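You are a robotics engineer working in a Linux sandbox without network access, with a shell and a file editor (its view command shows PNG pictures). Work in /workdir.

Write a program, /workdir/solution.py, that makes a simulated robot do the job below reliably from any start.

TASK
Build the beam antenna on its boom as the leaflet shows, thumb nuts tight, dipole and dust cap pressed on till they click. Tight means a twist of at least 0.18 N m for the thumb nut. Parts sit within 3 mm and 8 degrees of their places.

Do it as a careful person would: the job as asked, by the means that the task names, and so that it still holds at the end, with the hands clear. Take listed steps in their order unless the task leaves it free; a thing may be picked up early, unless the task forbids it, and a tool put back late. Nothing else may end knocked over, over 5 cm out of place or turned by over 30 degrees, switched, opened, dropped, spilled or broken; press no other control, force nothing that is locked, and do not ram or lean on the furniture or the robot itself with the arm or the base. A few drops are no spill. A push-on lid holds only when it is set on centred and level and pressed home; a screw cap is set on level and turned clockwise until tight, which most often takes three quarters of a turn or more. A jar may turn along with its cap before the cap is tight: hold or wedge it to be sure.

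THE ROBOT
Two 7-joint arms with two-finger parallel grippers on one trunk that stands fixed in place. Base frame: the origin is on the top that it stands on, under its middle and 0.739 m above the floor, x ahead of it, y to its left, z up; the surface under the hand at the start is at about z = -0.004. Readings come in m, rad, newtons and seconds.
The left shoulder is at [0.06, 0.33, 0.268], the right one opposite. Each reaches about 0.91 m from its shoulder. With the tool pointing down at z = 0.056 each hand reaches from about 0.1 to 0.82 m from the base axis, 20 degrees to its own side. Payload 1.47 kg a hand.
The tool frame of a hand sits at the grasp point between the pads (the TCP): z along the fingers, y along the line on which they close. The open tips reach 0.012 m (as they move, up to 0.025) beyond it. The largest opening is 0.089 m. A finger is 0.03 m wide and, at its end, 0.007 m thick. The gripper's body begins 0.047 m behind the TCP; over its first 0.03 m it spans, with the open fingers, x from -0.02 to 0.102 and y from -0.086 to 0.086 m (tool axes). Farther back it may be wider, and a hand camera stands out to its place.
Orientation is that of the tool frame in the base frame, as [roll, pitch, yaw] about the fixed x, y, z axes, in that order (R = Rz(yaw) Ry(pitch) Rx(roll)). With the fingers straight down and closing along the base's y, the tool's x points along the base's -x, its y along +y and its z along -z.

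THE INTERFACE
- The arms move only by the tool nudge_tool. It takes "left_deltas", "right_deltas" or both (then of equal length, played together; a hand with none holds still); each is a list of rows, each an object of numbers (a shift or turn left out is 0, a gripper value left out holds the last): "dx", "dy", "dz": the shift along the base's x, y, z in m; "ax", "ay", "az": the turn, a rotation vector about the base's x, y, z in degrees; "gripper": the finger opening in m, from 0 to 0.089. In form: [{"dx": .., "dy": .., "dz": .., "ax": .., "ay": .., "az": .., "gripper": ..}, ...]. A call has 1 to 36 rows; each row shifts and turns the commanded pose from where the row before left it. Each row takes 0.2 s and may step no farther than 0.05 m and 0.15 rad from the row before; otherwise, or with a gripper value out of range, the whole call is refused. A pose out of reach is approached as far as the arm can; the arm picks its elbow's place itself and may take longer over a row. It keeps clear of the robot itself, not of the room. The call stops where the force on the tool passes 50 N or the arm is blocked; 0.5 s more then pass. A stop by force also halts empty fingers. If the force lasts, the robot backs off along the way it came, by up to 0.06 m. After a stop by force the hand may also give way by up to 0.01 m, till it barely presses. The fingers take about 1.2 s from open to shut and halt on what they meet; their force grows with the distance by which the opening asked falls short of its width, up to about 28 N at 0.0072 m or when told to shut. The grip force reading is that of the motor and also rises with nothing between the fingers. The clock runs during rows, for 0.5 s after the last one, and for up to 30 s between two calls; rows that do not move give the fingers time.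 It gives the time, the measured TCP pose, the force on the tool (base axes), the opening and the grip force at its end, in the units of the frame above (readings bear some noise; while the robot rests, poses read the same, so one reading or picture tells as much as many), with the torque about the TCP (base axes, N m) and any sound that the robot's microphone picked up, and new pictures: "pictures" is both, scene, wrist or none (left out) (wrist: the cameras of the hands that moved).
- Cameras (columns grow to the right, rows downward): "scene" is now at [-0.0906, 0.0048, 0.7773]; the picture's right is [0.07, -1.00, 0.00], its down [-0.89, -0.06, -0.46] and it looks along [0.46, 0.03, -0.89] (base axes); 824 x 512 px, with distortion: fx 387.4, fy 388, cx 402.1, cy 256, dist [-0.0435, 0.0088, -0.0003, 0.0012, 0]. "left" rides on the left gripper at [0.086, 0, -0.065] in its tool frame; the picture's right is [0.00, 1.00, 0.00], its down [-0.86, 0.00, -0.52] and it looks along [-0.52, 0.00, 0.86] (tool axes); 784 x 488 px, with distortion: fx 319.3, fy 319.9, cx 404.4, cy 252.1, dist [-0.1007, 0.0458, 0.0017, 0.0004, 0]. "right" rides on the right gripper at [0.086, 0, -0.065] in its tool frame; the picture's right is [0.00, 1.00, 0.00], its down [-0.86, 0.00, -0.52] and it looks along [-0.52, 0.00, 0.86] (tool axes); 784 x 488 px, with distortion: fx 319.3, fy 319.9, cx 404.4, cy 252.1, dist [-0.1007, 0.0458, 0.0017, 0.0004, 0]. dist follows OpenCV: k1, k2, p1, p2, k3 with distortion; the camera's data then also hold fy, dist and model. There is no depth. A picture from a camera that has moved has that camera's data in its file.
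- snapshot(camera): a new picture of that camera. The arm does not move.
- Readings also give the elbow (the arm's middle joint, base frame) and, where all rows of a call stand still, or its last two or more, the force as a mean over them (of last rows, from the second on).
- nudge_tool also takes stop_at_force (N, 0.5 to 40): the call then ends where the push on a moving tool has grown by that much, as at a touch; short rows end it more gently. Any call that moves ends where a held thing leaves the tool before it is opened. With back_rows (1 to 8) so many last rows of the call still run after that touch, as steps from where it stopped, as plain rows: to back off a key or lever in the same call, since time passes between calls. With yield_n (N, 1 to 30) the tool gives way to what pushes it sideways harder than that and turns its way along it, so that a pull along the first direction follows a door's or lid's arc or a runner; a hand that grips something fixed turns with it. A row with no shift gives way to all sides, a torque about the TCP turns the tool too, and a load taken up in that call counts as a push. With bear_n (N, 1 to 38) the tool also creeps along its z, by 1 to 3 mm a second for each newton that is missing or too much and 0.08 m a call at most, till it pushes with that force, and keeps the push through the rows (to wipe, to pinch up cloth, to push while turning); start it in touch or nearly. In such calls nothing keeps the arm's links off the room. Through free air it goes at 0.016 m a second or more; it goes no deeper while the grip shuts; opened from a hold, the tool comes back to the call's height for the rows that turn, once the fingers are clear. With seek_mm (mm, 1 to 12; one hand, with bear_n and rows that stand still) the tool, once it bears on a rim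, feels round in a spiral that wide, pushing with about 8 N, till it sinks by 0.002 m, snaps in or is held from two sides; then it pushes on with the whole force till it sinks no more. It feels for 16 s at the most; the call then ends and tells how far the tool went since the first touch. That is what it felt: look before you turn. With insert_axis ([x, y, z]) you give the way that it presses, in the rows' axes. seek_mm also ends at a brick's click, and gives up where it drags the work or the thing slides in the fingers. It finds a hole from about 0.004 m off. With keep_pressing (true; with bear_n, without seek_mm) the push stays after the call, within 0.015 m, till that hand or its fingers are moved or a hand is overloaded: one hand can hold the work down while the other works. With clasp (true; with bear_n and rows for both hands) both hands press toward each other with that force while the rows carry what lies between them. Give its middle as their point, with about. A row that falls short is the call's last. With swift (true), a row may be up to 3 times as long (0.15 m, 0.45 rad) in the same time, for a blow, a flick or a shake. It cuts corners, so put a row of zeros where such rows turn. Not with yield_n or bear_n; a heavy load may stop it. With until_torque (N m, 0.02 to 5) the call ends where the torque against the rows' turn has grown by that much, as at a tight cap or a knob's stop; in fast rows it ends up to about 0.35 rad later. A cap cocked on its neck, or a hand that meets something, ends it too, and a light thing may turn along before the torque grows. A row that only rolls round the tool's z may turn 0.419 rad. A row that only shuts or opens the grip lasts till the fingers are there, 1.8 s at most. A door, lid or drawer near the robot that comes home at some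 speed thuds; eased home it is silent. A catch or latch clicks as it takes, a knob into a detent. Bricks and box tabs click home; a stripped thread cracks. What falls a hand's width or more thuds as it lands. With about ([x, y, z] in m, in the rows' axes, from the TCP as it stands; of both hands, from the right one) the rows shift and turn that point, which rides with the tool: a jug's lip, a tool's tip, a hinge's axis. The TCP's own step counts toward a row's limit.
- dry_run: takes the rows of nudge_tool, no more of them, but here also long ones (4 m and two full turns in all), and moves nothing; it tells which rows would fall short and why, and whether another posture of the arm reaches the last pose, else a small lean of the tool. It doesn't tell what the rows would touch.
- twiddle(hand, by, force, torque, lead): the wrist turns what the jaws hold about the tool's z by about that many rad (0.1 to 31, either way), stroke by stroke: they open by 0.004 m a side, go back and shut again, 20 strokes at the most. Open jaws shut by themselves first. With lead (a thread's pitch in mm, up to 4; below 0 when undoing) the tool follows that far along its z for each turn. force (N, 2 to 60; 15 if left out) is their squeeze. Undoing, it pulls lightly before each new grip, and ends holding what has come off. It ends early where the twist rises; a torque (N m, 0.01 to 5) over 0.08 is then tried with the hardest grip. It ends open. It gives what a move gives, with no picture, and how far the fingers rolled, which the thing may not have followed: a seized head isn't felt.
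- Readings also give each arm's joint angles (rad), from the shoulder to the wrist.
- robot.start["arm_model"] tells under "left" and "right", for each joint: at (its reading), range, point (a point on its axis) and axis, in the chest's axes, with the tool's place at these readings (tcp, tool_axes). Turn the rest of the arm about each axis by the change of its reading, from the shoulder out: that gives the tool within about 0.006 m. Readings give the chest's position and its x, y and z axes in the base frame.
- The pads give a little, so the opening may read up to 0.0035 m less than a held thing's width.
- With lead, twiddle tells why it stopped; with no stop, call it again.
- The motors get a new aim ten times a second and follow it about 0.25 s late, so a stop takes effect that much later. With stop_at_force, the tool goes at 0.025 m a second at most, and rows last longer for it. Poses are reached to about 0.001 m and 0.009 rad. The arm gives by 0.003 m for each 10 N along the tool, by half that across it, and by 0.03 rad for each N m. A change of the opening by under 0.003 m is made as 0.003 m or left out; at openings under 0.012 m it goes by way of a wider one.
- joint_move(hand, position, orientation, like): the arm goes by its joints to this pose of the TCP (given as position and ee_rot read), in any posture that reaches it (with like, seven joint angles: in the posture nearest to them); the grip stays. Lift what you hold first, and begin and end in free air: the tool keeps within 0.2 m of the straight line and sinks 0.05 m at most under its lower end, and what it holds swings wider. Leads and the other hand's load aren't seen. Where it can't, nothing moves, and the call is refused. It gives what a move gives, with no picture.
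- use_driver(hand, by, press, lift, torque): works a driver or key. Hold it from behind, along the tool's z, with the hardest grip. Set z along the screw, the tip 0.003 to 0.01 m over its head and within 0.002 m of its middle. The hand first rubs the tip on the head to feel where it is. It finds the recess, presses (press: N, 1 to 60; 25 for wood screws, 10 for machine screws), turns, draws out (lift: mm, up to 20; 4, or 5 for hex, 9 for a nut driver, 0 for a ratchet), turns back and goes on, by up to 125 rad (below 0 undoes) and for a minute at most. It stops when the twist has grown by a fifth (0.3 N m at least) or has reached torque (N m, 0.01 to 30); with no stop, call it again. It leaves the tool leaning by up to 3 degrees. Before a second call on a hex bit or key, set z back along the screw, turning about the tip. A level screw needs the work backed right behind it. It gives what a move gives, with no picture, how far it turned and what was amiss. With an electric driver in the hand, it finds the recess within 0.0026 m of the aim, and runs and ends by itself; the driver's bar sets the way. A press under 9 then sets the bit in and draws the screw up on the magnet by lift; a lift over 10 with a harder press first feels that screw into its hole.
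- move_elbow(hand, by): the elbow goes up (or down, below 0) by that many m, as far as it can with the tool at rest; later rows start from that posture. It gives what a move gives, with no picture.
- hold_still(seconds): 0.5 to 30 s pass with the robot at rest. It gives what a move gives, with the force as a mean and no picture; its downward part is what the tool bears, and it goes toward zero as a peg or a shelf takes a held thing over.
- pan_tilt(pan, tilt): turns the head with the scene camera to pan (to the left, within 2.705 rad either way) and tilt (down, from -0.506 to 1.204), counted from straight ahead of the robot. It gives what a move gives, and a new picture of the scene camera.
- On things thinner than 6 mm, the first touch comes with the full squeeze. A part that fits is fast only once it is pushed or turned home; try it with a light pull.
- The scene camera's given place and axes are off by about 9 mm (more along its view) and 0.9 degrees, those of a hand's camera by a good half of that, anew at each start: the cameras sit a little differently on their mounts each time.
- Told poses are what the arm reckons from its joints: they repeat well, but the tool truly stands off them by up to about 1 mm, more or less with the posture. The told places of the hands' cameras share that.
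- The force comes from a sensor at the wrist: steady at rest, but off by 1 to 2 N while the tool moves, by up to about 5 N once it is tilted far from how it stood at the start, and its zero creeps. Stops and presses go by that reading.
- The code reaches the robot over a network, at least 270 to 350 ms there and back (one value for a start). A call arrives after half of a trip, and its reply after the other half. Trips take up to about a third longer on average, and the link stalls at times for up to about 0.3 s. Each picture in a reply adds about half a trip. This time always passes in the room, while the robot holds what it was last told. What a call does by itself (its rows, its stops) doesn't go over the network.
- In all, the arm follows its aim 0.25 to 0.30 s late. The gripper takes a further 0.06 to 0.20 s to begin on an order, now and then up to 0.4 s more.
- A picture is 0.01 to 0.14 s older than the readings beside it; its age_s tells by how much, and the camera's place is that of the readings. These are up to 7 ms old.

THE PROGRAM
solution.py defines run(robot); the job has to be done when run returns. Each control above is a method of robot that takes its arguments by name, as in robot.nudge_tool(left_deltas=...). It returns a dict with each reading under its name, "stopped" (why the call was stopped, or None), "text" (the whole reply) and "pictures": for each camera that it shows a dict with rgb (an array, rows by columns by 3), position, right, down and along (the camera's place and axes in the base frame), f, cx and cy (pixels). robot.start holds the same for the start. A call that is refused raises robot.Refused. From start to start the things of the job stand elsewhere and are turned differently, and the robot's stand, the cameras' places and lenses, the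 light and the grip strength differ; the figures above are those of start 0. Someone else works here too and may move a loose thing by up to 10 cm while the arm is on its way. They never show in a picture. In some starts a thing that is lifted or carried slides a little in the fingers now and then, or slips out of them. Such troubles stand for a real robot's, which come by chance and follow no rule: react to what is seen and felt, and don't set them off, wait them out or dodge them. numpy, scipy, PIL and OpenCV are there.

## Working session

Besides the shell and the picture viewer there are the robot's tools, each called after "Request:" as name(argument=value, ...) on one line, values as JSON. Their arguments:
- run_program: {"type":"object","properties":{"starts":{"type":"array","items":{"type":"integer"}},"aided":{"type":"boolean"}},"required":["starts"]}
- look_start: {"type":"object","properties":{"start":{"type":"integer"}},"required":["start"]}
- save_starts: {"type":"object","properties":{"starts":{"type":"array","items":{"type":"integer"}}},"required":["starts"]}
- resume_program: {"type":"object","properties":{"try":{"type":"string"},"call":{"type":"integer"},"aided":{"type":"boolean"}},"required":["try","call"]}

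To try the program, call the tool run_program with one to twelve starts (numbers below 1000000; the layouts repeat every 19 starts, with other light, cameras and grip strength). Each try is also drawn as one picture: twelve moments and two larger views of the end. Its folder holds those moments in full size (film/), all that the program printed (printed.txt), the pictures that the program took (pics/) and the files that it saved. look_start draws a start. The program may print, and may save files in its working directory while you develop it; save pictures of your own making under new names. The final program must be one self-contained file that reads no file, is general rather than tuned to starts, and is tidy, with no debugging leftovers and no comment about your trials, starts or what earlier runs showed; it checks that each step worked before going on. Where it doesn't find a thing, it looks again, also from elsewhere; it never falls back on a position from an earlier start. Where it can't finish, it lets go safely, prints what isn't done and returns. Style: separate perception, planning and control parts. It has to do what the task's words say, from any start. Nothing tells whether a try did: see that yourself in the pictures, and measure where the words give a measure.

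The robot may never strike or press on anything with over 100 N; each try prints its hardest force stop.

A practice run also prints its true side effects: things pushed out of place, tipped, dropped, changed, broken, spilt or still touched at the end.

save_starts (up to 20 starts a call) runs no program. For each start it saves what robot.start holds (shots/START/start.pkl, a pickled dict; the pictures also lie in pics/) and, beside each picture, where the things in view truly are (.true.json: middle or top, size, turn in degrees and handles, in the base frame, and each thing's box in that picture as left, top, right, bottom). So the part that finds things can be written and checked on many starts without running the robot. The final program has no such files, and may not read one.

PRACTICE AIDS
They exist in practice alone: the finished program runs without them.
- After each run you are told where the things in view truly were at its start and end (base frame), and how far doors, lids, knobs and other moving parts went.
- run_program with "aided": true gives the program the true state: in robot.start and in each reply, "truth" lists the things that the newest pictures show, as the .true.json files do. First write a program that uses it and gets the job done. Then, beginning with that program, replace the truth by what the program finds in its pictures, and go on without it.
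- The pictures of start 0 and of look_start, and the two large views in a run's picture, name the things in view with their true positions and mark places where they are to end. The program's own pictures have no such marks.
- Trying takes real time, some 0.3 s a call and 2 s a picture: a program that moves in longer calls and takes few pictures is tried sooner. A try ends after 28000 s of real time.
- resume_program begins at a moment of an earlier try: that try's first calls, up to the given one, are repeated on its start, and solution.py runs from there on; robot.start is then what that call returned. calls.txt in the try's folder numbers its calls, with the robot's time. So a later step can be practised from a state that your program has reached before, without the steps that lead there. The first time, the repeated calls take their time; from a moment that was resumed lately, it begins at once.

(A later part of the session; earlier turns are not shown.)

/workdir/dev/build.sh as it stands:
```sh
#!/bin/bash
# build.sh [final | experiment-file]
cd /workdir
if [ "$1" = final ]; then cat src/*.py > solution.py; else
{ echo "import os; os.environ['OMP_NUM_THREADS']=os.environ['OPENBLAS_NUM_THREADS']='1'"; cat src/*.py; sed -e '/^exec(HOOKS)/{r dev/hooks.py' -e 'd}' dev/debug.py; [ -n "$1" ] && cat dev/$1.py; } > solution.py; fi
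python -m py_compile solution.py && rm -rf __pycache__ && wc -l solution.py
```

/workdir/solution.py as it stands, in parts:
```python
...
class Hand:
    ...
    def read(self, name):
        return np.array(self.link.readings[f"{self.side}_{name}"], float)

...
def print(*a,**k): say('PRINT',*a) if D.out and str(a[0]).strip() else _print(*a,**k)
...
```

```bash
cd /workdir; cat src/a_head.py src/b_skinds.py src/e_arm.py src/f_seats.py; sed -n 130,222p src/b_shapes.py
```

```text
"""Builds the beam antenna: saddles, elements, thumb nuts, dipole and dust cap.

Parts of this file: geometry, shapes, perception, planning, control, the job.
Lengths are in metres, angles in radians, and poses are 4 x 4 matrices.
"""
import contextlib
import itertools

import cv2
import numpy as np
from scipy.spatial import ConvexHull
from scipy.spatial.transform import Rotation

# ======================================================================
# Geometry
# ======================================================================

MM = 0.001
DEG = np.pi / 180
X, Y, Z = np.eye(3)


def unit(v):
    v = np.asarray(v, float)
    return v / np.maximum(np.linalg.norm(v, axis=-1, keepdims=True), 1e-12)


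def length(v):
    return np.linalg.norm(v, axis=-1)


def turn(vector):
    """Rotation matrix of a rotation vector."""
    return Rotation.from_rotvec(vector).as_matrix()


def turn_vector(matrix):
    return Rotation.from_matrix(matrix).as_rotvec()


def angle_between(a, b):
    return np.arccos(np.clip((unit(a) * unit(b)).sum(-1), -1, 1))


def align(a, b):
    """The shortest rotation that takes direction a to direction b."""
    axis = np.cross(a, b)
    if length(axis) < 1e-9:
        axis = np.cross(a, [0.6, 0.48, 0.64])
    return turn(unit(axis) * angle_between(a, b))


def pose(place=(0, 0, 0), axes=np.eye(3)):
    matrix = np.eye(4)
    matrix[:3, :3], matrix[:3, 3] = axes, place
    return matrix


def inverse(p):
    return pose(-p[:3, :3].T @ p[:3, 3], p[:3, :3].T)


def apply(p, points):
    return np.asarray(points) @ p[:3, :3].T + p[:3, 3]


def shifted(p, by):
    return pose(p[:3, 3] + by, p[:3, :3])


def stepped(p, step):
    """The pose after a shift and a turn, both given in its own axes."""
    return p @ pose(step[:3], turn(step[3:]))


def step_between(a, b):
    d = inverse(a) @ b
    return np.r_[d[:3, 3], turn_vector(d[:3, :3])]


def levelled(p):
    """The pose with the axis that is nearest to upright set exactly so."""
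    axis = p[:3, np.abs(p[2, :3]).argmax()]
    return pose(p[:3, 3], align(axis * np.sign(axis[2]), Z) @ p[:3, :3])


def heading(v):
    return np.arctan2(v[1], v[0])


def bearing(angle):
    return np.array([np.cos(angle), np.sin(angle), 0.0])


def wrap(angle):
    return (angle + np.pi) % (2 * np.pi) - np.pi


class Kind:
    """A sort of part.

    jaws lists the part's axes along which it can be gripped, each with its width;
    tips is the height of the finger tips over the part's origin in a grip from above;
    rests are the ways it can lie; spins is how many turns about z look the same (0: all);
    flat is the thickness of a long part's ends, and how far past their middle the tips reach from the edge;
    bounds are the ranges of boxes that hold the part between them.
    """

    def __init__(self, name, shape, colour, jaws, tips, rests, spins, flat=None, bounds=None):
        self.name, self.shape, self.colour, self.spins, self.flat = name, shape, colour, spins, flat
        self.jaws = [(side * axis, width * MM) for axis, width in jaws for side in (1, -1)]
        self.tips = tips * MM
        self.rests = [turn(np.multiply(rest, DEG)) for rest in rests]
        self.bounds = bounds or [np.c_[shape.corners.min(0), shape.corners.max(0)] / MM]
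        self.long = shape.radius > 0.05

    def alikes(self, place):
        """The poses that cannot be told from this one."""
        count = self.spins or 24
        return [place @ pose(axes=turn(2 * np.pi * i / count * Z)) for i in range(count)]


def round_jaws(width):
    return [(bearing(a * DEG), width) for a in range(0, 180, 15)]


SADDLES = Kind("saddle", SADDLE, "black", [(X, 24), (Y, 30)], -1.5,
               [(0, 0, 0), (0, 90, 0), (90, 0, 0), (180, 0, 0), (18, 0, 0)], 2)
NUTS = Kind("thumb nut", NUT, "brass", round_jaws(26), -4, [(0, 0, 0), (180, 0, 0), (35, 0, 0), (90, 0, 0)], 0)
CAPS = Kind("dust cap", CAP, "orange", round_jaws(21), -3.5, [(0, 0, 0), (180, 0, 0), (30, 0, 0), (90, 0, 0)], 0)
DIPOLES = Kind("dipole", DIPOLE, "white", [(X, 30)], -6.5,
               [(0, a, 0) for a in (0, 90, -90, 40, -40, 135, -135, 180)], 2, (4, 11),
               [((-15, 15), (-85, 85), (-11, 9.5)), ((-7, 7), (-7, 7), (-19, 19))])
ELEMENTS = [Kind(colour + " element", element_shape(colour), colour, [(X, 12)], -2.5,
                 [(0, 0, 0), (0, 90, 0)], 2, (8, 3)) for colour in ELEMENT_LENGTHS]
PUSH_FITS = DIPOLES, CAPS


# ======================================================================
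# Planning
# ======================================================================

def chain(a, b, radius, count):
    """Balls (x, y, z, radius in mm) in a row from a to b."""
    return [[*p, radius] for p in np.linspace(a, b, count)]


# Balls that fill each link of the right arm with all joints at zero, from its shoulder.
LINK_BALLS = (
    chain((0, 0, -245), (0, 0, 0), 48, 10),
    chain((0, 30, 0), (0, 90, 0), 52, 3),
    chain((0, 90, 45), (0, 75, 125), 42, 3) + chain((0, 35, 130), (0, 0, 150), 48, 2),
    chain((0, 0, 195), (52, 0, 293), 47, 4),
    chain((52, -45, 293), (52, -85, 293), 46, 2) + chain((35, -80, 335), (-25, -55, 410), 38, 3)
    + chain((-25, -10, 420), (-25, 0, 460), 42, 2),
    chain((-25, 0, 490), (-25, 0, 545), 40, 3) + chain((-25, 40, 570), (-25, 65, 635), 36, 3),
    chain((-25, 5, 635), (-101, 0, 625), 44, 3) + chain((-101, 0, 660), (-101, 0, 720), 41, 3),
)


def hand_balls(opening):
    """Balls that fill the gripper, in the tool's axes; the fingers' come last."""
    half, tip = opening / MM / 2, tip_reach(opening) / MM
    balls = chain((0, -14, -122), (0, 14, -122), 38, 2) + chain((0, -24, -95), (0, 24, -95), 30, 3)
    balls += chain((0, -30, -68), (0, 30, -68), 22, 3) + chain((-48, 0, -112), (-48, 0, -92), 20, 2)
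    balls += chain((15, -37, -59), (15, 37, -59), 11, 6) + chain((-14, -37, -59), (-14, 37, -59), 11, 6)
    balls += [[91, 0, -76, 20], [66, 0, -98, 11], [48, 0, -110, 12], [0, -43, -164, 12]]
    knuckle = bearing(np.arccos((half - 9) / 55) - 26 * DEG)
    for side in (1, -1):
        balls += [[0, side * (half + 26), tip - 62, 11], [0, side * (half + 11), tip - 53, 16]]
        balls += [[0, side * (35 + out * knuckle[0]), out * knuckle[1] - 91, 9] for out in (34, 49)]
    for side in (1, -1):
        balls += chain((0, side * (half + 7), tip - 14), (0, side * (half + 7), tip - 36), 7, 3)
        for back in (3.5, 15, 30):
            balls += chain((-12, side * (half + 3.5), tip - back), (12, side * (half + 3.5), tip - back), 3.5, 3)
        balls += [[x, side * (half + y), tip - 1, 1] for x in (-14, 14) for y in (1, 6.5)]
    return np.array(balls) * MM


FINGER_BALLS = 32


class Arm:
    """Kinematics of one arm, for many postures at once."""

    def __init__(self, model, chest):
        self.axes = unit(model["axis"])
        self.points = np.array(model["point"]) + chest
        self.tool = pose(np.array(model["tcp"]) + chest, turn(turn_vector(np.array(model["tool_axes"]).T)))
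        self.low, self.high = np.array(model["range"]).T
        links = self.links(-np.array(model["at"]))[0]
        self.points = np.array([apply(link, p) for link, p in zip(links, self.points)])
        self.axes = np.array([link[:3, :3] @ a for link, a in zip(links, self.axes)])
        self.tool = links[7] @ self.tool
        self.shoulder = self.points[0]

    def links(self, postures):
        """How the base and the seven links have moved from the zero posture."""
        postures = np.atleast_2d(postures)
        moves = np.tile(np.eye(4), (len(postures), 8, 1, 1))
        turns = turn((postures[..., None] * self.axes).reshape(-1, 3)).reshape(-1, 7, 3, 3)
        moves[:, 1:, :3, :3] = turns
        moves[:, 1:, :3, 3] = self.points - np.einsum("njab,jb->nja", turns, self.points)
        for i in range(2, 8):
            moves[:, i] = moves[:, i - 1] @ moves[:, i]
        return moves

    def tools(self, postures):
        return self.links(postures)[:, 7] @ self.tool

    def balls(self, postures, on_tool):
        """Middles, radii and link numbers of the arm's balls and of those that ride on the tool."""
        links = self.links(postures)
        frames = [links[:, i] @ pose(self.shoulder) for i in range(7)] + [links[:, 7] @ self.tool]
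        mirror = np.array([1, -np.sign(self.shoulder[1]), 1, 1])
        groups = [mirror * group * MM for group in LINK_BALLS] + [on_tool]
        middles = [g[:, :3] @ f[:, :3, :3].transpose(0, 2, 1) + f[:, None, :3, 3] for f, g in zip(frames, groups)]
        return (np.concatenate(middles, 1), np.concatenate(groups)[:, 3],
                np.repeat(np.arange(8), [len(g) for g in groups]))

    def solve(self, goals, seeds, rounds=20):
        """Postures near the seeds, with joint 3 kept, for the tool poses; and which of them get there."""
        postures, free = np.array(seeds, float, ndmin=2), [0, 1, 3, 4, 5, 6]
        goals = np.broadcast_to(goals, (len(postures), 4, 4))
        for _ in range(rounds):
            links = self.links(postures)
            tools = links[:, 7] @ self.tool
            twist = turn_vector(goals[:, :3, :3] @ tools[:, :3, :3].transpose(0, 2, 1))
            error = np.c_[goals[:, :3, 3] - tools[:, :3, 3], 0.3 * twist]
            axes = np.einsum("njab,jb->nja", links[:, :7, :3, :3], self.axes)
            points = np.einsum("njab,jb->nja", links[:, :7, :3, :3], self.points) + links[:, :7, :3, 3]
            slopes = np.concatenate([np.cross(axes, tools[:, None, :3, 3] - points), 0.3 * axes], 2)[:, free]
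            normal = slopes @ slopes.transpose(0, 2, 1) + 2e-5 * np.eye(6)
            step = np.linalg.solve(normal, slopes @ error[..., None])[..., 0]
            postures[:, free] += step / np.maximum(1, np.abs(step).max(1, keepdims=True) / 0.6)
        middle = (self.low + self.high) / 2
        postures = middle + wrap(postures - middle)
        return postures, (length(error) < 0.3 * MM) & (self.room(postures) > 0.02)

    def room(self, postures):
        """How far the joints are from their ends."""
        return np.minimum(postures - self.low, self.high - postures).min(-1)

    def reach(self, goals, swivels):
        """Elbow-up postures for the tool poses, with joint 3 at the swivels."""
        wrists = goals[:, :3, 3] - 0.2 * goals[:, :3, 2] - self.shoulder
        seeds = np.tile([0, 0, 0, 2.3, 0, 0.85, 0], (len(goals), 1))
        seeds[:, 0] = heading(wrists.T) * self.axes[0, 2] - swivels
        seeds[:, 2] = swivels
        seen = np.einsum("nab,na->nb", self.tools(seeds)[:, :3, :3], goals[:, :3, 0])
        seeds[:, 6] = heading(seen.T) * (self.axes[6] @ self.tool[:3, 2])
        return self.solve(goals, seeds)


class Seat:
    """Where a part belongs, in the boom's axes.

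    Measured up from there, entry is where the part first meets its mate, rest is where it may be let go,
    and deepest is how far the hand follows it down.
    """

    def __init__(self, kind, along, height, entry, rest, deepest):
        self.kind, self.place = kind, pose(np.array([along, 0, height]) * MM)
        self.entry, self.rest, self.deepest = entry * MM, rest * MM, deepest * MM
        self.name = f"{kind.name} {along + 194} mm from the red end"


SEATS = ([Seat(SADDLES, x, 73.7, 26, 6, 3.8) for x in STUD_PLACES]
         + [Seat(kind, x, 84, 16, 5.5, 5.4) for kind, x in zip(ELEMENTS, STUD_PLACES)]
         + [Seat(NUTS, x, 95, 8, 6, 3.5) for x in STUD_PLACES]
         + [Seat(DIPOLES, SOCKET_PLACE, 95, 9, 2, -4), Seat(CAPS, SOCKET_PLACE, 111.9, 9.6, 1, -4)])


class HoleSearch:
    """Keeps the odds of where a hole lies, as level offsets of the tool from its first aim."""

    def __init__(self, sight):
        self.spots = np.mgrid[-22:23, -22:23].reshape(2, -1).T * 0.2 * MM
        self.aims = np.mgrid[-4:5, -4:5].reshape(2, -1).T * MM
        along = self.spots @ unit(sight[:2])
        self.odds = (1 + (length(self.spots) ** 2 - 0.6 * along ** 2) / (1.2 * MM) ** 2) ** -2.5

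    def missed(self, aim, at, push):
        """The part stood up at this offset; on a bevel, the push points toward the hole."""
        toward = self.spots - at
        far = length(toward)
        slant = np.clip(length(push[:2]) / max(push[2], 1) - 0.35, 0, 0.4) / 0.4
        self.odds *= np.where(far < 0.7 * MM, 0.03, np.where(far < 1.1 * MM, 0.5, 1))
        self.odds *= np.where(length(self.spots - aim) < 0.6 * MM, 0.5, 1)
        self.odds *= 1 + 12 * slant * (far < 1.8 * MM) * (unit(toward) @ unit(push[:2]) > 0.5)

    def next_aim(self):
        return self.aims[((length(self.aims[:, None] - self.spots) < 0.8 * MM) @ self.odds).argmax()]
    """Corners of a flat profile drawn out along an axis."""
    return np.array([np.insert(p, axis, end) for p in np.array(profile, float) for end in ends])


def finger_plate(half_width, faces, root, tip, rounding):
    arc = np.linspace(0, np.pi / 2, 4)
    profile = [(side * (half_width - rounding + rounding * np.cos(a)), tip - rounding + rounding * np.sin(a))
               for side in (1, -1) for a in arc]
    return prism(profile + [(half_width, root), (-half_width, root)], 1, faces)


def finger_pieces(opening):
    """Both fingers in the tool's axes."""
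    half, tip = opening / MM / 2, tip_reach(opening) / MM
    pieces = []
    for side in (1, -1):
        def faces(a, b):
            return side * (half + a), side * (half + b)
        pieces += [(finger_plate(14.8, faces(0, 3), tip - 42, tip - 1.6, 3.2), "black"),
                   (finger_plate(15.1, faces(2.2, 7.45), tip - 44, tip, 3.2), "black"),
                   (finger_plate(8, faces(6, 13.7), tip - 44, tip - 7.6, 7), "black"),
                   (block((-12, 17), faces(-1, 22), (tip - 60, tip - 38)), None),
                   (block((-12, 12), faces(-1, 42), (tip - 80, tip - 50)), None)]
    return pieces


STUD_PLACES = (-163, -8, 77, 162)
STUD_TOP = 96
BOOM_TOP = 70
SOCKET_PLACE = -88
SOCKET_TOP = 84.3
ELEMENT_LENGTHS = {"red": 186, "gold": 160, "green": 153, "blue": 146}


def boom_shape():
    """x runs from the red end to the black end; the origin is under the middle, on the bench."""
    return Shape([(block((-186.4, 186.2), (-9.85, 9.85), (BOOM_TOP - 0.3, BOOM_TOP)), "white"),
                  (block((-186.4, 186.2), (-9.3, 9.3), (50, BOOM_TOP - 0.3)), None),
                  (block((-193.7, -186.4), (-10.5, 10.5), (49.5, 70.5)), "red"),
                  (block((186.2, 193.1), (-10.5, 10.5), (49.5, 70.5)), "black"),
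                  (block((-14.6, 14.8), (-19.6, 19.6), (BOOM_TOP, SOCKET_TOP), 1) + SOCKET_PLACE * X, "black"),
                  (block((-112.5, 107), (-59.6, 59.6), (0, 14.9), 2), "black"),
                  (rod((-3, 0, 15), (-3, 0, 50), 12, 12), None)]
                 + [(rod((x, 0, BOOM_TOP), (x, 0, STUD_TOP - 0.4), 2.8, 12), "white") for x in STUD_PLACES],
                 spacing=2.5)


def saddle_shape():
    """Two legs that straddle the boom, and above them a groove along y."""
    pieces = [(block((-11.92, 11.92), (-14.9, 14.9), (-2.8, 6.5)), "black")]
    for side in (1, -1):
        leg = [(10.5, -2), (10.5, -8), (12, -9.8), (13.9, -9.8), (14.8, -8.3), (14.8, -2)]
        rib = [(6.3, 6), (6.3, 8.9), (8.2, 10.35), (10.85, 10.35), (11.87, 9), (11.87, 6)]
        pieces += [(prism(np.array(leg) * (side, 1), 0, (-11.8, 11.8)), "black"),
                   (prism(np.array(rib) * (side, 1), 1, (-14.8, 14.8)), "black")]
    return Shape(pieces, [(6.5 * Z, Z, 3.5, "black"), (-2.8 * Z, -Z, 3.5, "black")])


def dipole_shape():
    """A box with the plug below, the connector above and the loop along y."""
    pieces = [(block((-14.85, 14.85), (-20, 20), (-10.7, 9), 2.9), "white"),
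              (block((-5.9, 5.9), (-9.9, 9.9), (-19.3, -9), 1), "brass"),
              (rod(8.9 * Z, 19 * Z, 6.9), None)]
    for side in (1, -1):
        bend = [(10.5 * np.cos(a), side * (72.4 + 10.5 * np.sin(a)), -0.2) for a in np.linspace(0, np.pi, 5)]
        path = np.array([(10.5, side * 19, -0.2)] + bend + [(-10.5, side * 19, -0.2)])
        pieces += [(rod(a, b, 1.8, 8), "white") for a, b in zip(path, path[1:])]
    return Shape(pieces, [(19.1 * Z, Z, 6, "white")], spacing=2.5)


def element_shape(colour):
    half = ELEMENT_LENGTHS[colour] / 2 - 0.2
    return Shape([(block((-5.75, 5.75), (-half, half), (-4, 4)), colour)],
                 [(4 * side * Z, side * Z, -3.55, colour) for side in (1, -1)], spacing=2, top_only=True)


def nut_shape():
    """A wheel with a collar below."""
    return Shape([(rod(-2.5 * Z, 7.1 * Z, 12.5, 48), "brass"), (rod(-6.8 * Z, -2.5 * Z, 6.4), "brass")],
                 [(7.1 * Z, Z, 12.4, "white"), (-2.5 * Z, -Z, 12.4, "white"),
                  (7.1 * Z, Z, 3.4, "black"), (-6.8 * Z, -Z, 3.4, "black")])


BOOM = boom_shape()
SADDLE = saddle_shape()
DIPOLE = dipole_shape()
NUT = nut_shape()
CAP = Shape([(rod(-6.8 * Z, 6.8 * Z, 10.35, 48), "orange")], [(-6.8 * Z, -Z, 7.5, "black")])
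LEAFLET = Shape([(prism([(-96, 2), (-95, 1), (43, 264), (44, 263)], 0, (-210, 210)), "white")], spacing=8)
RACK_BLOCKS = [((-100, 100), (-60, 60), (0, 6)), ((57, 93), (-23, 23), (6, 20)),
               ((-100, 50), (39, 51), (6, 18)), ((-100, 50), (-51, -39), (6, 18))]
RACK = Shape([(block(*ranges), "wood") for ranges in RACK_BLOCKS], spacing=5, top_only=True)
BOARD = Shape([(block((-95, 95), (-100, 100), (7.5, 8)), "white")], spacing=6)
```

```bash
cd /workdir; dev/build.sh final; awk 'length>120{print FILENAME": "FNR": "length}' solution.py; python3 -m pyflakes solution.py 2>&1 | head; grep -n "#" solution.py | grep -v "====" ; grep -n "open(\|pickle\|imwrite" solution.py; python3 - <<'E'
import ast,re
s=open('/workdir/solution.py').read(); t=ast.parse(s)
names=[n.name for n in ast.walk(t) if isinstance(n,(ast.FunctionDef,ast.ClassDef))]+[x.id for n in t.body if isinstance(n,ast.Assign) for tt in n.targets for x in ast.walk(tt) if isinstance(x,ast.Name)]
print([n for n in names if len(re.findall(r'\b'+n+r'\b',s))<2])
E
```

```text
2453 solution.py
python3.13: No module named pyflakes
15:# Geometry
100:# Shapes: what the things look like (measures in mm)
103:# Weights of red, green and blue that are higher on a material than around it.
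362:# Perception
820:# Planning
828:# Balls that fill each link of the right arm with all joints at zero, from its shoulder.
1428:    # The fingers come aslant, so that just their corners go in between the jaws that hold the part.
1497:# Control
1714:# The job
2449:    except Exception as trouble:  # Whatever ends the job, the hands still have to let go and clear off.
['run']
```

Request:
run_program(starts=[223,224,225,226,227,228,229,230,231,232,233,234])

```text
start 223: the program ran to its end; ended at 2024 s after 890 calls; force stops 0; side effects: none; picture: runs/046_start223/film.png
truly, at the start (base frame, m): element saddle middle [0.48, -0.299, 0.004], turned -65.0 degrees; red element middle [0.267, 0.26, 0.015], turned -88.0 degrees; element saddle middle [0.192, -0.233, 0.004], turned 102.0 degrees; gold element middle [0.264, 0.336, 0.015], turned -88.0 degrees; element saddle middle [0.162, -0.408, 0.004], turned 115.0 degrees; green element middle [0.269, 0.222, 0.015], turned -88.0 degrees; element saddle middle [0.5, -0.512, 0.008], turned -99.0 degrees; blue element middle [0.266, 0.298, 0.015], turned -88.0 degrees; thumb nut middle [0.575, -0.365, 0.0], turned -178.0 degrees; thumb nut middle [0.474, -0.243, 0.0], turned -38.0 degrees; thumb nut middle [0.174, -0.338, 0.0], turned 54.0 degrees; loop dipole middle [0.271, 0.176, 0.024], turned -88.0 degrees; dust cap middle [0.393, -0.524, 0.009], turned 79.0 degrees; antenna leaflet middle [0.63, -0.102, 0.126], turned -90.0 degrees; antenna boom middle [0.376, -0.106, 0.041], turned -90.0 degrees; parts board middle [0.399, -0.438, -0.003], turned -90.0 degrees
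truly, at the end (base frame, m): element saddle middle [0.376, -0.098, 0.067], turned 90.0 degrees; red element middle [0.375, 0.057, 0.077], turned -90.0 degrees; element saddle middle [0.375, 0.056, 0.067], turned 90.0 degrees; gold element middle [0.376, -0.098, 0.077], turned 91.0 degrees; element saddle middle [0.377, -0.183, 0.067], turned 91.0 degrees; green element middle [0.377, -0.183, 0.077], turned -90.0 degrees; element saddle middle [0.378, -0.268, 0.067], turned -90.0 degrees; blue element middle [0.378, -0.268, 0.077], turned -90.0 degrees; thumb nut middle [0.378, -0.268, 0.088], turned -153.0 degrees; thumb nut middle [0.376, -0.098, 0.088], turned -13.0 degrees; thumb nut middle [0.377, -0.183, 0.088], turned -61.0 degrees; thumb nut middle [0.375, 0.057, 0.088], turned 14.0 degrees; loop dipole middle [0.376, -0.018, 0.088], turned -90.0 degrees; dust cap middle [0.376, -0.018, 0.105], turned 131.0 degrees; orange link plug middle [0.301, 0.546, 0.016], turned -90.0 degrees; black link plug middle [0.301, 0.606, 0.016], turned -90.0 degrees
the left arm stopped: stopped (left hand): the held thing left the tool; the commanded pose is now the measured one; trying again
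The antenna is built.

start 224: the program ran to its end; ended at 2008 s after 845 calls; force stops 0; side effects: none; picture: runs/046_start224/film.png
truly, at the start (base frame, m): element saddle middle [0.204, -0.338, 0.01], turned -52.0 degrees; red element middle [0.272, 0.303, 0.022], turned -64.0 degrees; element saddle middle [0.484, -0.454, 0.014], turned 65.0 degrees; gold element middle [0.24, 0.371, 0.022], turned -64.0 degrees; green element middle [0.289, 0.269, 0.022], turned -64.0 degrees; element saddle middle [0.523, -0.321, 0.01], turned 19.0 degrees; blue element middle [0.256, 0.337, 0.022], turned -64.0 degrees; thumb nut middle [0.452, -0.115, 0.007], turned 71.0 degrees; thumb nut middle [0.278, -0.288, 0.015], turned -14.0 degrees; thumb nut middle [0.18, -0.011, 0.007], turned -22.0 degrees; loop dipole middle [0.309, 0.227, 0.03], turned -64.0 degrees; dust cap middle [0.119, -0.14, 0.007], turned -135.0 degrees; antenna leaflet middle [0.574, 0.022, 0.132], turned -86.0 degrees; antenna boom middle [0.335, -0.029, 0.048], turned -85.0 degrees; parts board middle [0.381, -0.359, 0.004], turned -85.0 degrees; steward radio middle [0.39, -0.757, 0.078], turned -83.0 degrees
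truly, at the end (base frame, m): element saddle middle [0.322, 0.133, 0.073], turned 95.0 degrees; red element middle [0.323, 0.133, 0.084], turned -86.0 degrees; element saddle middle [0.347, -0.191, 0.073], turned 95.0 degrees; gold element middle [0.334, -0.022, 0.084], turned -85.0 degrees; element saddle middle [0.341, -0.107, 0.073], turned 94.0 degrees; green element middle [0.341, -0.107, 0.084], turned -85.0 degrees; element saddle middle [0.334, -0.021, 0.073], turned 95.0 degrees; blue element middle [0.347, -0.191, 0.084], turned -86.0 degrees; thumb nut middle [0.334, -0.022, 0.095], turned 56.0 degrees; thumb nut middle [0.341, -0.106, 0.095], turned 122.0 degrees; thumb nut middle [0.347, -0.191, 0.095], turned -38.0 degrees; thumb nut middle [0.322, 0.133, 0.095], turned -11.0 degrees; loop dipole middle [0.328, 0.058, 0.094], turned -86.0 degrees; dust cap middle [0.328, 0.058, 0.111], turned 167.0 degrees; white link plug middle [0.218, 0.556, 0.023], turned -85.0 degrees; purple channel crystal middle [0.271, 0.56, 0.026], turned -85.0 degrees
The antenna is built.

start 225: the program ran to its end; ended at 666 s after 394 calls; force stops 0; side effects: none; picture: runs/046_start225/film.png
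truly, at the start (base frame, m): element saddle middle [0.268, -0.436, 0.013], turned -116.0 degrees; red element middle [0.481, 0.308, 0.016], turned -99.0 degrees; element saddle middle [0.137, -0.227, 0.005], turned 98.0 degrees; gold element middle [0.493, 0.383, 0.016], turned -99.0 degrees; green element middle [0.475, 0.271, 0.016], turned -99.0 degrees; element saddle middle [0.187, -0.07, 0.005], turned -36.0 degrees; blue element middle [0.487, 0.346, 0.016], turned -99.0 degrees; thumb nut middle [0.109, -0.136, 0.001], turned -131.0 degrees; thumb nut middle [0.475, -0.324, 0.001], turned -137.0 degrees; thumb nut middle [0.399, -0.332, 0.001], turned -172.0 degrees; thumb nut middle [0.383, -0.468, 0.001], turned -103.0 degrees; loop dipole middle [0.468, 0.225, 0.025], turned -99.0 degrees; dust cap middle [0.382, -0.409, 0.002], turned 33.0 degrees; antenna leaflet middle [0.524, -0.067, 0.127], turned -109.0 degrees; antenna boom middle [0.312, -0.023, 0.042], turned -104.0 degrees; element rest middle [0.479, 0.299, 0.004], turned -99.0 degrees
truly, at the end (base frame, m): 
the left arm stopped: stopped (left hand): the held thing left the tool; the commanded pose is now the measured one; trying again
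no grip on the red element is in reach; trying again
no grip on the red element is in reach; trying again
no grip on the red element is in reach; trying again
no grip on the red element is in reach; trying again
no grip on the red element is in reach; trying again
Stopped: no grip on the red element is in reach.
Not done: red element 31 mm from the red end, gold element 186 mm from the red end, green element 271 mm from the red end, blue element 356 mm from the red end, thumb nut 31 mm from the red end, thumb nut 186 mm from the red end, thumb nut 271 mm from the red end, thumb nut 356 mm from the red end, dipole 106 mm from the red end, dust cap 106 mm from the red end

start 226: the program ran to its end; ended at 2264 s after 984 calls; force stops 0; side effects: none; picture: runs/046_start226/film.png
truly, at the start (base frame, m): element saddle middle [0.516, -0.377, 0.006], turned -16.0 degrees; red element middle [0.326, 0.377, 0.017], turned -89.0 degrees; element saddle middle [0.171, -0.088, 0.006], turned 44.0 degrees; gold element middle [0.325, 0.453, 0.017], turned -89.0 degrees; element saddle middle [0.254, -0.022, 0.006], turned 2.0 degrees; green element middle [0.327, 0.339, 0.017], turned -89.0 degrees; element saddle middle [0.143, -0.215, 0.006], turned 83.0 degrees; blue element middle [0.325, 0.415, 0.017], turned -89.0 degrees; thumb nut middle [0.465, -0.256, 0.002], turned -155.0 degrees; thumb nut middle [0.241, -0.344, 0.01], turned -159.0 degrees; thumb nut middle [0.29, -0.221, 0.01], turned -134.0 degrees; thumb nut middle [0.173, -0.38, 0.002], turned -60.0 degrees; loop dipole middle [0.216, 0.283, 0.011], turned -176.0 degrees; dust cap middle [0.339, -0.344, 0.011], turned 154.0 degrees; antenna boom middle [0.37, 0.01, 0.043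], turned -102.0 degrees; antenna leaflet middle [0.593, -0.017, 0.128], turned -102.0 degrees
truly, at the end (base frame, m): element saddle middle [0.335, -0.149, 0.069], turned 77.0 degrees; red element middle [0.405, 0.169, 0.079], turned -102.0 degrees; element saddle middle [0.404, 0.169, 0.069], turned 77.0 degrees; gold element middle [0.371, 0.017, 0.079], turned -103.0 degrees; element saddle middle [0.352, -0.065, 0.069], turned -102.0 degrees; green element middle [0.353, -0.065, 0.079], turned -102.0 degrees; element saddle middle [0.371, 0.017, 0.069], turned 77.0 degrees; blue element middle [0.334, -0.149, 0.079], turned -102.0 degrees; thumb nut middle [0.335, -0.149, 0.09], turned -145.0 degrees; thumb nut middle [0.371, 0.017, 0.09], turned 155.0 degrees; thumb nut middle [0.353, -0.066, 0.09], turned -177.0 degrees; thumb nut middle [0.404, 0.169, 0.09], turned 50.0 degrees; loop dipole middle [0.388, 0.096, 0.09], turned -102.0 degrees; dust cap middle [0.388, 0.096, 0.107], turned -100.0 degrees; steward radio middle [0.213, -0.703, 0.074], turned -100.0 degrees; steward radio middle [0.105, -0.68, 0.074], turned -104.0 degrees
the right arm stopped: stopped (right hand): the held thing left the tool; the commanded pose is now the measured one; trying again
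the saddle had to be brought into the open; trying again
the thumb nut has been moved; trying again
the thumb nut slipped out of the fingers; trying again
The antenna is built.

start 227: the program ran to its end; ended at 2127 s after 927 calls; force stops 0; side effects: none; picture: runs/046_start227/film.png
truly, at the start (base frame, m): element saddle middle [0.155, 0.061, 0.001], turned 79.0 degrees; red element middle [0.354, 0.391, 0.013], turned -69.0 degrees; element saddle middle [0.237, 0.016, 0.001], turned 179.0 degrees; gold element middle [0.327, 0.462, 0.013], turned -69.0 degrees; element saddle middle [0.481, -0.277, 0.005], turned 145.0 degrees; green element middle [0.367, 0.355, 0.013], turned -69.0 degrees; element saddle middle [0.135, -0.24, 0.001], turned 91.0 degrees; blue element middle [0.34, 0.426, 0.013], turned -69.0 degrees; thumb nut middle [0.249, -0.363, 0.006], turned -167.0 degrees; thumb nut middle [0.14, -0.125, -0.002], turned 148.0 degrees; thumb nut middle [0.445, -0.077, -0.002], turned -152.0 degrees; thumb nut middle [0.496, -0.436, -0.002], turned -161.0 degrees; loop dipole middle [0.5, 0.201, 0.006], turned 167.0 degrees; dust cap middle [0.209, -0.079, -0.002], turned -101.0 degrees; repeater antenna middle [0.519, 0.538, 0.037], turned -99.0 degrees; antenna boom middle [0.352, 0.024, 0.039], turned -99.0 degrees
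truly, at the end (base frame, m): element saddle middle [0.376, 0.185, 0.064], turned 81.0 degrees; red element middle [0.376, 0.185, 0.075], turned -99.0 degrees; element saddle middle [0.353, 0.032, 0.064], turned -99.0 degrees; gold element middle [0.353, 0.032, 0.075], turned -99.0 degrees; element saddle middle [0.339, -0.053, 0.064], turned -99.0 degrees; green element middle [0.339, -0.053, 0.075], turned -99.0 degrees; element saddle middle [0.327, -0.136, 0.064], turned 81.0 degrees; blue element middle [0.326, -0.136, 0.075], turned -99.0 degrees; thumb nut middle [0.327, -0.136, 0.086], turned 174.0 degrees; thumb nut middle [0.376, 0.185, 0.086], turned 171.0 degrees; thumb nut middle [0.353, 0.032, 0.086], turned -154.0 degrees; thumb nut middle [0.34, -0.052, 0.086], turned -57.0 degrees; loop dipole middle [0.365, 0.111, 0.085], turned -99.0 degrees; dust cap middle [0.365, 0.111, 0.102], turned -64.0 degrees; steward radio middle [0.24, -0.697, 0.069], turned -97.0 degrees; steward radio middle [0.131, -0.68, 0.069], turned -101.0 degrees
the right arm stopped: stopped (right hand): the held thing left the tool; the commanded pose is now the measured one; trying again
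the right arm stopped: stopped (right hand): the held thing left the tool; the commanded pose is now the measured one; trying again
The antenna is built.

start 228: the program ran to its end; ended at 2003 s after 820 calls; force stops 0; side effects: none; picture: runs/046_start228/film.png
truly, at the start (base frame, m): element saddle middle [0.216, 0.057, 0.001], turned 132.0 degrees; red element middle [0.308, 0.356, 0.012], turned -75.0 degrees; element saddle middle [0.383, -0.179, 0.002], turned 66.0 degrees; gold element middle [0.289, 0.429, 0.012], turned -75.0 degrees; element saddle middle [0.246, -0.425, 0.001], turned -128.0 degrees; green element middle [0.317, 0.319, 0.012], turned -75.0 degrees; element saddle middle [0.226, -0.348, 0.001], turned -26.0 degrees; blue element middle [0.298, 0.393, 0.012], turned -75.0 degrees; thumb nut middle [0.133, -0.145, -0.003], turned 118.0 degrees; thumb nut middle [0.17, -0.26, -0.003], turned 101.0 degrees; thumb nut middle [0.576, -0.236, -0.003], turned 118.0 degrees; thumb nut middle [0.511, -0.2, -0.003], turned 178.0 degrees; loop dipole middle [0.329, 0.275, 0.021], turned -75.0 degrees; dust cap middle [0.334, -0.464, -0.002], turned -11.0 degrees; antenna boom middle [0.313, 0.019, 0.038], turned -82.0 degrees; antenna leaflet middle [0.563, 0.069, 0.123], turned -83.0 degrees
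truly, at the end (base frame, m): element saddle middle [0.336, -0.141, 0.064], turned 98.0 degrees; red element middle [0.29, 0.18, 0.074], turned -83.0 degrees; element saddle middle [0.29, 0.181, 0.064], turned 98.0 degrees; gold element middle [0.312, 0.027, 0.074], turned -82.0 degrees; element saddle middle [0.324, -0.057, 0.064], turned -82.0 degrees; green element middle [0.324, -0.057, 0.074], turned -82.0 degrees; element saddle middle [0.312, 0.027, 0.064], turned -81.0 degrees; blue element middle [0.336, -0.141, 0.074], turned -83.0 degrees; thumb nut middle [0.291, 0.18, 0.085], turned -4.0 degrees; thumb nut middle [0.312, 0.027, 0.085], turned -5.0 degrees; thumb nut middle [0.336, -0.141, 0.085], turned 166.0 degrees; thumb nut middle [0.324, -0.057, 0.085], turned 164.0 degrees; loop dipole middle [0.301, 0.106, 0.085], turned -83.0 degrees; dust cap middle [0.301, 0.106, 0.102], turned 150.0 degrees; repeater antenna middle [0.326, 0.559, 0.037], turned -82.0 degrees; steward radio middle [0.304, -0.719, 0.069], turned -84.0 degrees
the hand met something beside the thumb nut; trying again
The antenna is built.

start 229: the program ran to its end; ended at 1840 s after 808 calls; force stops 0; side effects: none; picture: runs/046_start229/film.png
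truly, at the start (base frame, m): element saddle middle [0.28, -0.227, 0.01], turned -28.0 degrees; red element middle [0.374, 0.375, 0.017], turned -91.0 degrees; element saddle middle [0.63, -0.357, 0.006], turned 110.0 degrees; gold element middle [0.375, 0.451, 0.017], turned -91.0 degrees; element saddle middle [0.485, -0.023, 0.006], turned -92.0 degrees; green element middle [0.373, 0.337, 0.017], turned -91.0 degrees; element saddle middle [0.463, -0.467, 0.006], turned 30.0 degrees; blue element middle [0.375, 0.413, 0.017], turned -91.0 degrees; thumb nut middle [0.319, -0.276, 0.01], turned -176.0 degrees; thumb nut middle [0.33, -0.336, 0.01], turned -116.0 degrees; thumb nut middle [0.201, -0.379, 0.002], turned 117.0 degrees; thumb nut middle [0.504, -0.309, 0.004], turned -12.0 degrees; loop dipole middle [0.324, 0.276, 0.016], turned -126.0 degrees; dust cap middle [0.461, -0.365, 0.011], turned 28.0 degrees; antenna leaflet middle [0.618, 0.041, 0.128], turned -87.0 degrees; antenna boom middle [0.365, 0.017, 0.043], turned -88.0 degrees
truly, at the end (base frame, m): element saddle middle [0.359, 0.18, 0.069], turned 92.0 degrees; red element middle [0.359, 0.179, 0.079], turned -88.0 degrees; element saddle middle [0.371, -0.145, 0.069], turned 92.0 degrees; gold element middle [0.364, 0.025, 0.079], turned 92.0 degrees; element saddle middle [0.365, 0.025, 0.069], turned -88.0 degrees; green element middle [0.367, -0.06, 0.079], turned -88.0 degrees; element saddle middle [0.367, -0.06, 0.069], turned 92.0 degrees; blue element middle [0.37, -0.145, 0.079], turned -88.0 degrees; thumb nut middle [0.365, 0.024, 0.09], turned -117.0 degrees; thumb nut middle [0.368, -0.06, 0.09], turned -77.0 degrees; thumb nut middle [0.359, 0.179, 0.09], turned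 -23.0 degrees; thumb nut middle [0.37, -0.145, 0.09], turned 37.0 degrees; loop dipole middle [0.362, 0.104, 0.09], turned -88.0 degrees; dust cap middle [0.362, 0.104, 0.107], turned 43.0 degrees; plan key middle [0.276, 0.546, 0.026], turned -88.0 degrees; steward radio middle [0.278, -0.717, 0.074], turned -90.0 degrees
the thumb nut has been moved; trying again
the thumb nut 31 mm from the red end does not show on its stud; trying again
the dipole has been moved; trying again
The antenna is built.

start 230: the program ran to its end; ended at 1982 s after 814 calls; force stops 0; side effects: none; picture: runs/046_start230/film.png
truly, at the start (base frame, m): element saddle middle [0.558, -0.153, 0.01], turned 28.0 degrees; red element middle [0.448, 0.546, 0.022], turned -83.0 degrees; element saddle middle [0.388, 0.082, 0.01], turned 93.0 degrees; gold element middle [0.439, 0.622, 0.022], turned -83.0 degrees; element saddle middle [0.235, -0.054, 0.018], turned -34.0 degrees; green element middle [0.452, 0.508, 0.022], turned -83.0 degrees; element saddle middle [0.473, -0.098, 0.01], turned -20.0 degrees; blue element middle [0.443, 0.584, 0.022], turned -83.0 degrees; thumb nut middle [0.15, 0.092, 0.007], turned -91.0 degrees; thumb nut middle [0.219, -0.244, 0.008], turned -161.0 degrees; thumb nut middle [0.339, -0.097, 0.015], turned 68.0 degrees; thumb nut middle [0.069, -0.207, 0.007], turned -2.0 degrees; loop dipole middle [0.458, 0.463, 0.03], turned -83.0 degrees; dust cap middle [0.129, -0.073, 0.007], turned -124.0 degrees; plan key middle [0.271, 0.724, 0.031], turned -94.0 degrees; pink channel crystal middle [0.324, 0.72, 0.026], turned -94.0 degrees
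truly, at the end (base frame, m): element saddle middle [0.287, 0.025, 0.073], turned 87.0 degrees; red element middle [0.312, 0.349, 0.083], turned -95.0 degrees; element saddle middle [0.3, 0.194, 0.073], turned 87.0 degrees; gold element middle [0.3, 0.194, 0.083], turned -92.0 degrees; element saddle middle [0.312, 0.349, 0.073], turned -96.0 degrees; green element middle [0.293, 0.11, 0.083], turned -95.0 degrees; element saddle middle [0.293, 0.11, 0.073], turned 85.0 degrees; blue element middle [0.287, 0.025, 0.083], turned -94.0 degrees; thumb nut middle [0.312, 0.35, 0.094], turned -58.0 degrees; thumb nut middle [0.3, 0.195, 0.094], turned -13.0 degrees; thumb nut middle [0.287, 0.026, 0.094], turned 62.0 degrees; thumb nut middle [0.293, 0.11, 0.094], turned -110.0 degrees; loop dipole middle [0.306, 0.275, 0.094], turned -95.0 degrees; dust cap middle [0.306, 0.275, 0.111], turned -50.0 degrees; steward radio middle [0.24, -0.54, 0.078], turned -92.0 degrees; steward radio middle [0.13, -0.531, 0.078], turned -96.0 degrees
The antenna is built.

start 231: the program ran to its end; ended at 2111 s after 931 calls; force stops 0; side effects: none; picture: runs/046_start231/film.png
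truly, at the start (base frame, m): element saddle middle [0.398, -0.296, 0.01], turned 21.0 degrees; red element middle [0.23, 0.397, 0.014], turned -60.0 degrees; element saddle middle [0.304, -0.18, 0.01], turned 142.0 degrees; gold element middle [0.192, 0.463, 0.014], turned -60.0 degrees; element saddle middle [0.375, -0.4, 0.002], turned -33.0 degrees; green element middle [0.248, 0.364, 0.014], turned -60.0 degrees; element saddle middle [0.39, -0.023, 0.002], turned -163.0 degrees; blue element middle [0.211, 0.43, 0.014], turned -60.0 degrees; thumb nut middle [0.475, -0.212, -0.001], turned -26.0 degrees; thumb nut middle [0.4, -0.174, 0.007], turned 72.0 degrees; thumb nut middle [0.356, -0.218, 0.007], turned 176.0 degrees; thumb nut middle [0.265, -0.435, -0.001], turned -94.0 degrees; loop dipole middle [0.375, 0.383, 0.007], turned 32.0 degrees; dust cap middle [0.333, -0.264, 0.007], turned -49.0 degrees; antenna leaflet middle [0.527, 0.075, 0.124], turned -89.0 degrees; antenna boom middle [0.29, 0.058, 0.04], turned -87.0 degrees
truly, at the end (base frame, m): element saddle middle [0.281, 0.219, 0.065], turned 93.0 degrees; red element middle [0.281, 0.219, 0.076], turned -88.0 degrees; element saddle middle [0.295, -0.02, 0.065], turned -87.0 degrees; gold element middle [0.289, 0.065, 0.076], turned 93.0 degrees; element saddle middle [0.299, -0.105, 0.065], turned 93.0 degrees; green element middle [0.295, -0.02, 0.076], turned -87.0 degrees; element saddle middle [0.29, 0.065, 0.065], turned -86.0 degrees; blue element middle [0.3, -0.104, 0.076], turned -87.0 degrees; thumb nut middle [0.29, 0.065, 0.087], turned 49.0 degrees; thumb nut middle [0.281, 0.219, 0.087], turned 112.0 degrees; thumb nut middle [0.3, -0.105, 0.087], turned 168.0 degrees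; thumb nut middle [0.295, -0.02, 0.087], turned -115.0 degrees; loop dipole middle [0.285, 0.145, 0.086], turned 93.0 degrees; dust cap middle [0.285, 0.145, 0.103], turned -50.0 degrees; steward radio middle [0.22, -0.678, 0.07], turned -89.0 degrees; steward radio middle [0.331, -0.671, 0.07], turned -85.0 degrees
The antenna is built.

start 232: the program ran to its end; ended at 1990 s after 843 calls; force stops 0; side effects: none; picture: runs/046_start232/film.png
truly, at the start (base frame, m): element saddle middle [0.247, -0.347, 0.005], turned 56.0 degrees; red element middle [0.291, 0.347, 0.016], turned -52.0 degrees; element saddle middle [0.579, -0.42, 0.005], turned -136.0 degrees; gold element middle [0.244, 0.406, 0.016], turned -52.0 degrees; element saddle middle [0.492, -0.307, 0.013], turned -161.0 degrees; green element middle [0.314, 0.317, 0.016], turned -52.0 degrees; element saddle middle [0.188, -0.189, 0.005], turned -23.0 degrees; blue element middle [0.267, 0.377, 0.016], turned -52.0 degrees; thumb nut middle [0.216, -0.247, 0.001], turned -173.0 degrees; thumb nut middle [0.29, -0.442, 0.001], turned 136.0 degrees; thumb nut middle [0.386, -0.213, 0.009], turned -104.0 degrees; thumb nut middle [0.221, -0.03, 0.001], turned 99.0 degrees; loop dipole middle [0.322, 0.235, 0.015], turned -24.0 degrees; dust cap middle [0.443, -0.301, 0.009], turned 82.0 degrees; antenna boom middle [0.375, 0.024, 0.042], turned -81.0 degrees; antenna leaflet middle [0.583, 0.081, 0.126], turned -77.0 degrees
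truly, at the end (base frame, m): element saddle middle [0.374, 0.031, 0.068], turned 98.0 degrees; red element middle [0.35, 0.185, 0.078], turned -81.0 degrees; element saddle middle [0.4, -0.136, 0.068], turned -81.0 degrees; gold element middle [0.374, 0.032, 0.078], turned -82.0 degrees; element saddle middle [0.387, -0.052, 0.068], turned -82.0 degrees; green element middle [0.388, -0.052, 0.078], turned -83.0 degrees; element saddle middle [0.35, 0.185, 0.068], turned 99.0 degrees; blue element middle [0.4, -0.136, 0.078], turned -81.0 degrees; thumb nut middle [0.4, -0.136, 0.089], turned 95.0 degrees; thumb nut middle [0.387, -0.052, 0.089], turned -150.0 degrees; thumb nut middle [0.374, 0.032, 0.089], turned -60.0 degrees; thumb nut middle [0.35, 0.185, 0.089], turned 27.0 degrees; loop dipole middle [0.362, 0.111, 0.088], turned 98.0 degrees; dust cap middle [0.362, 0.111, 0.106], turned 135.0 degrees; plan key middle [0.224, 0.54, 0.025], turned -81.0 degrees; pink channel crystal middle [0.276, 0.548, 0.02], turned -81.0 degrees
the hand met something beside the dipole; trying again
The antenna is built.

start 233: the program ran to its end; ended at 1992 s after 829 calls; force stops 0; side effects: none; picture: runs/046_start233/film.png
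truly, at the start (base frame, m): element saddle middle [0.598, -0.318, 0.006], turned 146.0 degrees; red element middle [0.365, 0.316, 0.017], turned -95.0 degrees; element saddle middle [0.453, -0.108, 0.006], turned -47.0 degrees; gold element middle [0.371, 0.391, 0.017], turned -95.0 degrees; element saddle middle [0.396, -0.563, 0.006], turned -16.0 degrees; green element middle [0.362, 0.278, 0.017], turned -95.0 degrees; element saddle middle [0.344, -0.286, 0.014], turned -131.0 degrees; blue element middle [0.368, 0.353, 0.017], turned -95.0 degrees; thumb nut middle [0.488, -0.3, 0.002], turned -178.0 degrees; thumb nut middle [0.272, -0.452, 0.006], turned 34.0 degrees; thumb nut middle [0.259, -0.359, 0.01], turned 36.0 degrees; thumb nut middle [0.435, -0.178, 0.002], turned -121.0 degrees; loop dipole middle [0.384, 0.442, 0.01], turned 81.0 degrees; dust cap middle [0.193, -0.371, 0.011], turned -107.0 degrees; antenna boom middle [0.362, -0.026, 0.043], turned -99.0 degrees; antenna leaflet middle [0.613, -0.062, 0.128], turned -99.0 degrees
truly, at the end (base frame, m): element saddle middle [0.337, -0.186, 0.069], turned -98.0 degrees; red element middle [0.387, 0.135, 0.079], turned -98.0 degrees; element saddle middle [0.386, 0.135, 0.069], turned -98.0 degrees; gold element middle [0.363, -0.019, 0.079], turned -95.0 degrees; element saddle middle [0.363, -0.019, 0.069], turned 83.0 degrees; green element middle [0.35, -0.104, 0.079], turned -100.0 degrees; element saddle middle [0.35, -0.104, 0.069], turned -99.0 degrees; blue element middle [0.337, -0.186, 0.079], turned -98.0 degrees; thumb nut middle [0.337, -0.187, 0.09], turned 162.0 degrees; thumb nut middle [0.35, -0.103, 0.09], turned 103.0 degrees; thumb nut middle [0.363, -0.019,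 0.09], turned 20.0 degrees; thumb nut middle [0.386, 0.134, 0.09], turned -66.0 degrees; loop dipole middle [0.375, 0.06, 0.09], turned -99.0 degrees; dust cap middle [0.375, 0.06, 0.107], turned -125.0 degrees; steward radio middle [0.249, -0.747, 0.074], turned -97.0 degrees; plan key middle [0.373, 0.511, 0.026], turned -99.0 degrees
the thumb nut has been moved; trying again
The antenna is built.

start 234: the program ran to its end; ended at 2335 s after 989 calls; force stops 0; side effects: none; picture: runs/046_start234/film.png
truly, at the start (base frame, m): element saddle middle [0.086, -0.207, 0.001], turned 131.0 degrees; red element middle [0.304, 0.491, 0.012], turned -52.0 degrees; element saddle middle [0.143, 0.088, 0.001], turned -154.0 degrees; gold element middle [0.257, 0.551, 0.012], turned -52.0 degrees; element saddle middle [0.503, -0.207, 0.001], turned -166.0 degrees; green element middle [0.327, 0.461, 0.012], turned -52.0 degrees; element saddle middle [0.262, -0.142, 0.005], turned 98.0 degrees; blue element middle [0.28, 0.521, 0.012], turned -52.0 degrees; thumb nut middle [0.426, 0.124, -0.003], turned -73.0 degrees; thumb nut middle [0.356, -0.24, 0.005], turned -88.0 degrees; thumb nut middle [0.153, -0.056, -0.003], turned 36.0 degrees; thumb nut middle [0.234, -0.393, -0.003], turned -146.0 degrees; loop dipole middle [0.355, 0.424, 0.021], turned -52.0 degrees; dust cap middle [0.375, -0.184, 0.006], turned -157.0 degrees; plan key middle [0.235, 0.672, 0.021], turned -89.0 degrees; white link plug middle [0.234, 0.732, 0.013], turned -89.0 degrees
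truly, at the end (base frame, m): element saddle middle [0.319, -0.021, 0.064], turned 92.0 degrees; red element middle [0.313, 0.303, 0.074], turned -89.0 degrees; element saddle middle [0.313, 0.304, 0.064], turned -89.0 degrees; gold element middle [0.316, 0.149, 0.074], turned -89.0 degrees; element saddle middle [0.318, 0.064, 0.064], turned -89.0 degrees; green element middle [0.318, 0.064, 0.074], turned -89.0 degrees; element saddle middle [0.317, 0.149, 0.064], turned -89.0 degrees; blue element middle [0.319, -0.021, 0.074], turned -89.0 degrees; thumb nut middle [0.316, 0.149, 0.085], turned -72.0 degrees; thumb nut middle [0.32, -0.021, 0.085], turned -87.0 degrees; thumb nut middle [0.313, 0.304, 0.085], turned 113.0 degrees; thumb nut middle [0.318, 0.064, 0.085], turned 168.0 degrees; loop dipole middle [0.315, 0.229, 0.085], turned -89.0 degrees; dust cap middle [0.315, 0.229, 0.102], turned -167.0 degrees; steward radio middle [0.219, -0.591, 0.069], turned -91.0 degrees; steward radio middle [0.33, -0.589, 0.069], turned -87.0 degrees
the saddle slipped out of the fingers; trying again
the left arm stopped: stopped (left hand): the held thing left the tool; the commanded pose is now the measured one; trying again
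the right arm stopped: stopped (right hand): the held thing left the tool; the commanded pose is now the measured one; trying again
The antenna is built.
```

```bash
cd /workdir; cp solution.py dev/final_046.txt; cp -r src /tmp/src_046; cat dev/lastpics.py; ls runs/046_start225/pics | grep png | sort -n | tail -42 | tr '\n' ' '; grep -n "left the tool" -B12 -A3 runs/046_start225/calls.txt | cut -c1-220
```

```text
import cv2,glob,numpy as np,os,json,sys
fs=sorted(glob.glob(f'/workdir/runs/{sys.argv[1]}/pics/*.png'),key=lambda f:int(os.path.basename(f).split('_')[0]))
a,b=int(sys.argv[2]),int(sys.argv[3]); fs=[f for f in fs if a<=int(os.path.basename(f).split('_')[0])<=b][:20]
ims=[]
for f in fs:
    im=cv2.resize(cv2.imread(f),(392,244),interpolation=cv2.INTER_AREA); j=json.load(open(f[:-3]+'json'))
    ims.append(cv2.putText(im,os.path.basename(f)+str(np.round(j['position'],2)),(3,14),0,.45,(0,255,255)))
while len(ims)%4: ims.append(0*ims[0])
cv2.imwrite('/tmp/m.png',np.vstack([np.hstack(ims[i:i+4]) for i in range(0,len(ims),4)]))
263_right.png 267_right.png 271_right.png 275_right.png 281_right.png 286_right.png 303_right.png 307_left.png 310_left.png 315_left.png 318_left.png 323_left.png 331_left.png 335_left.png 338_left.png 341_left.png 345_left.png 350_left.png 353_left.png 356_left.png 359_left.png 364_left.png 369_left.png 372_left.png 375_left.png 378_left.png 383_left.png 388_left.png 391_left.png 394_left.png 397_left.png 401_left.png 406_left.png 409_left.png 412_left.png 415_left.png 419_left.png 425_left.png 428_left.png 431_left.png 434_left.png 437_left.png 
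```

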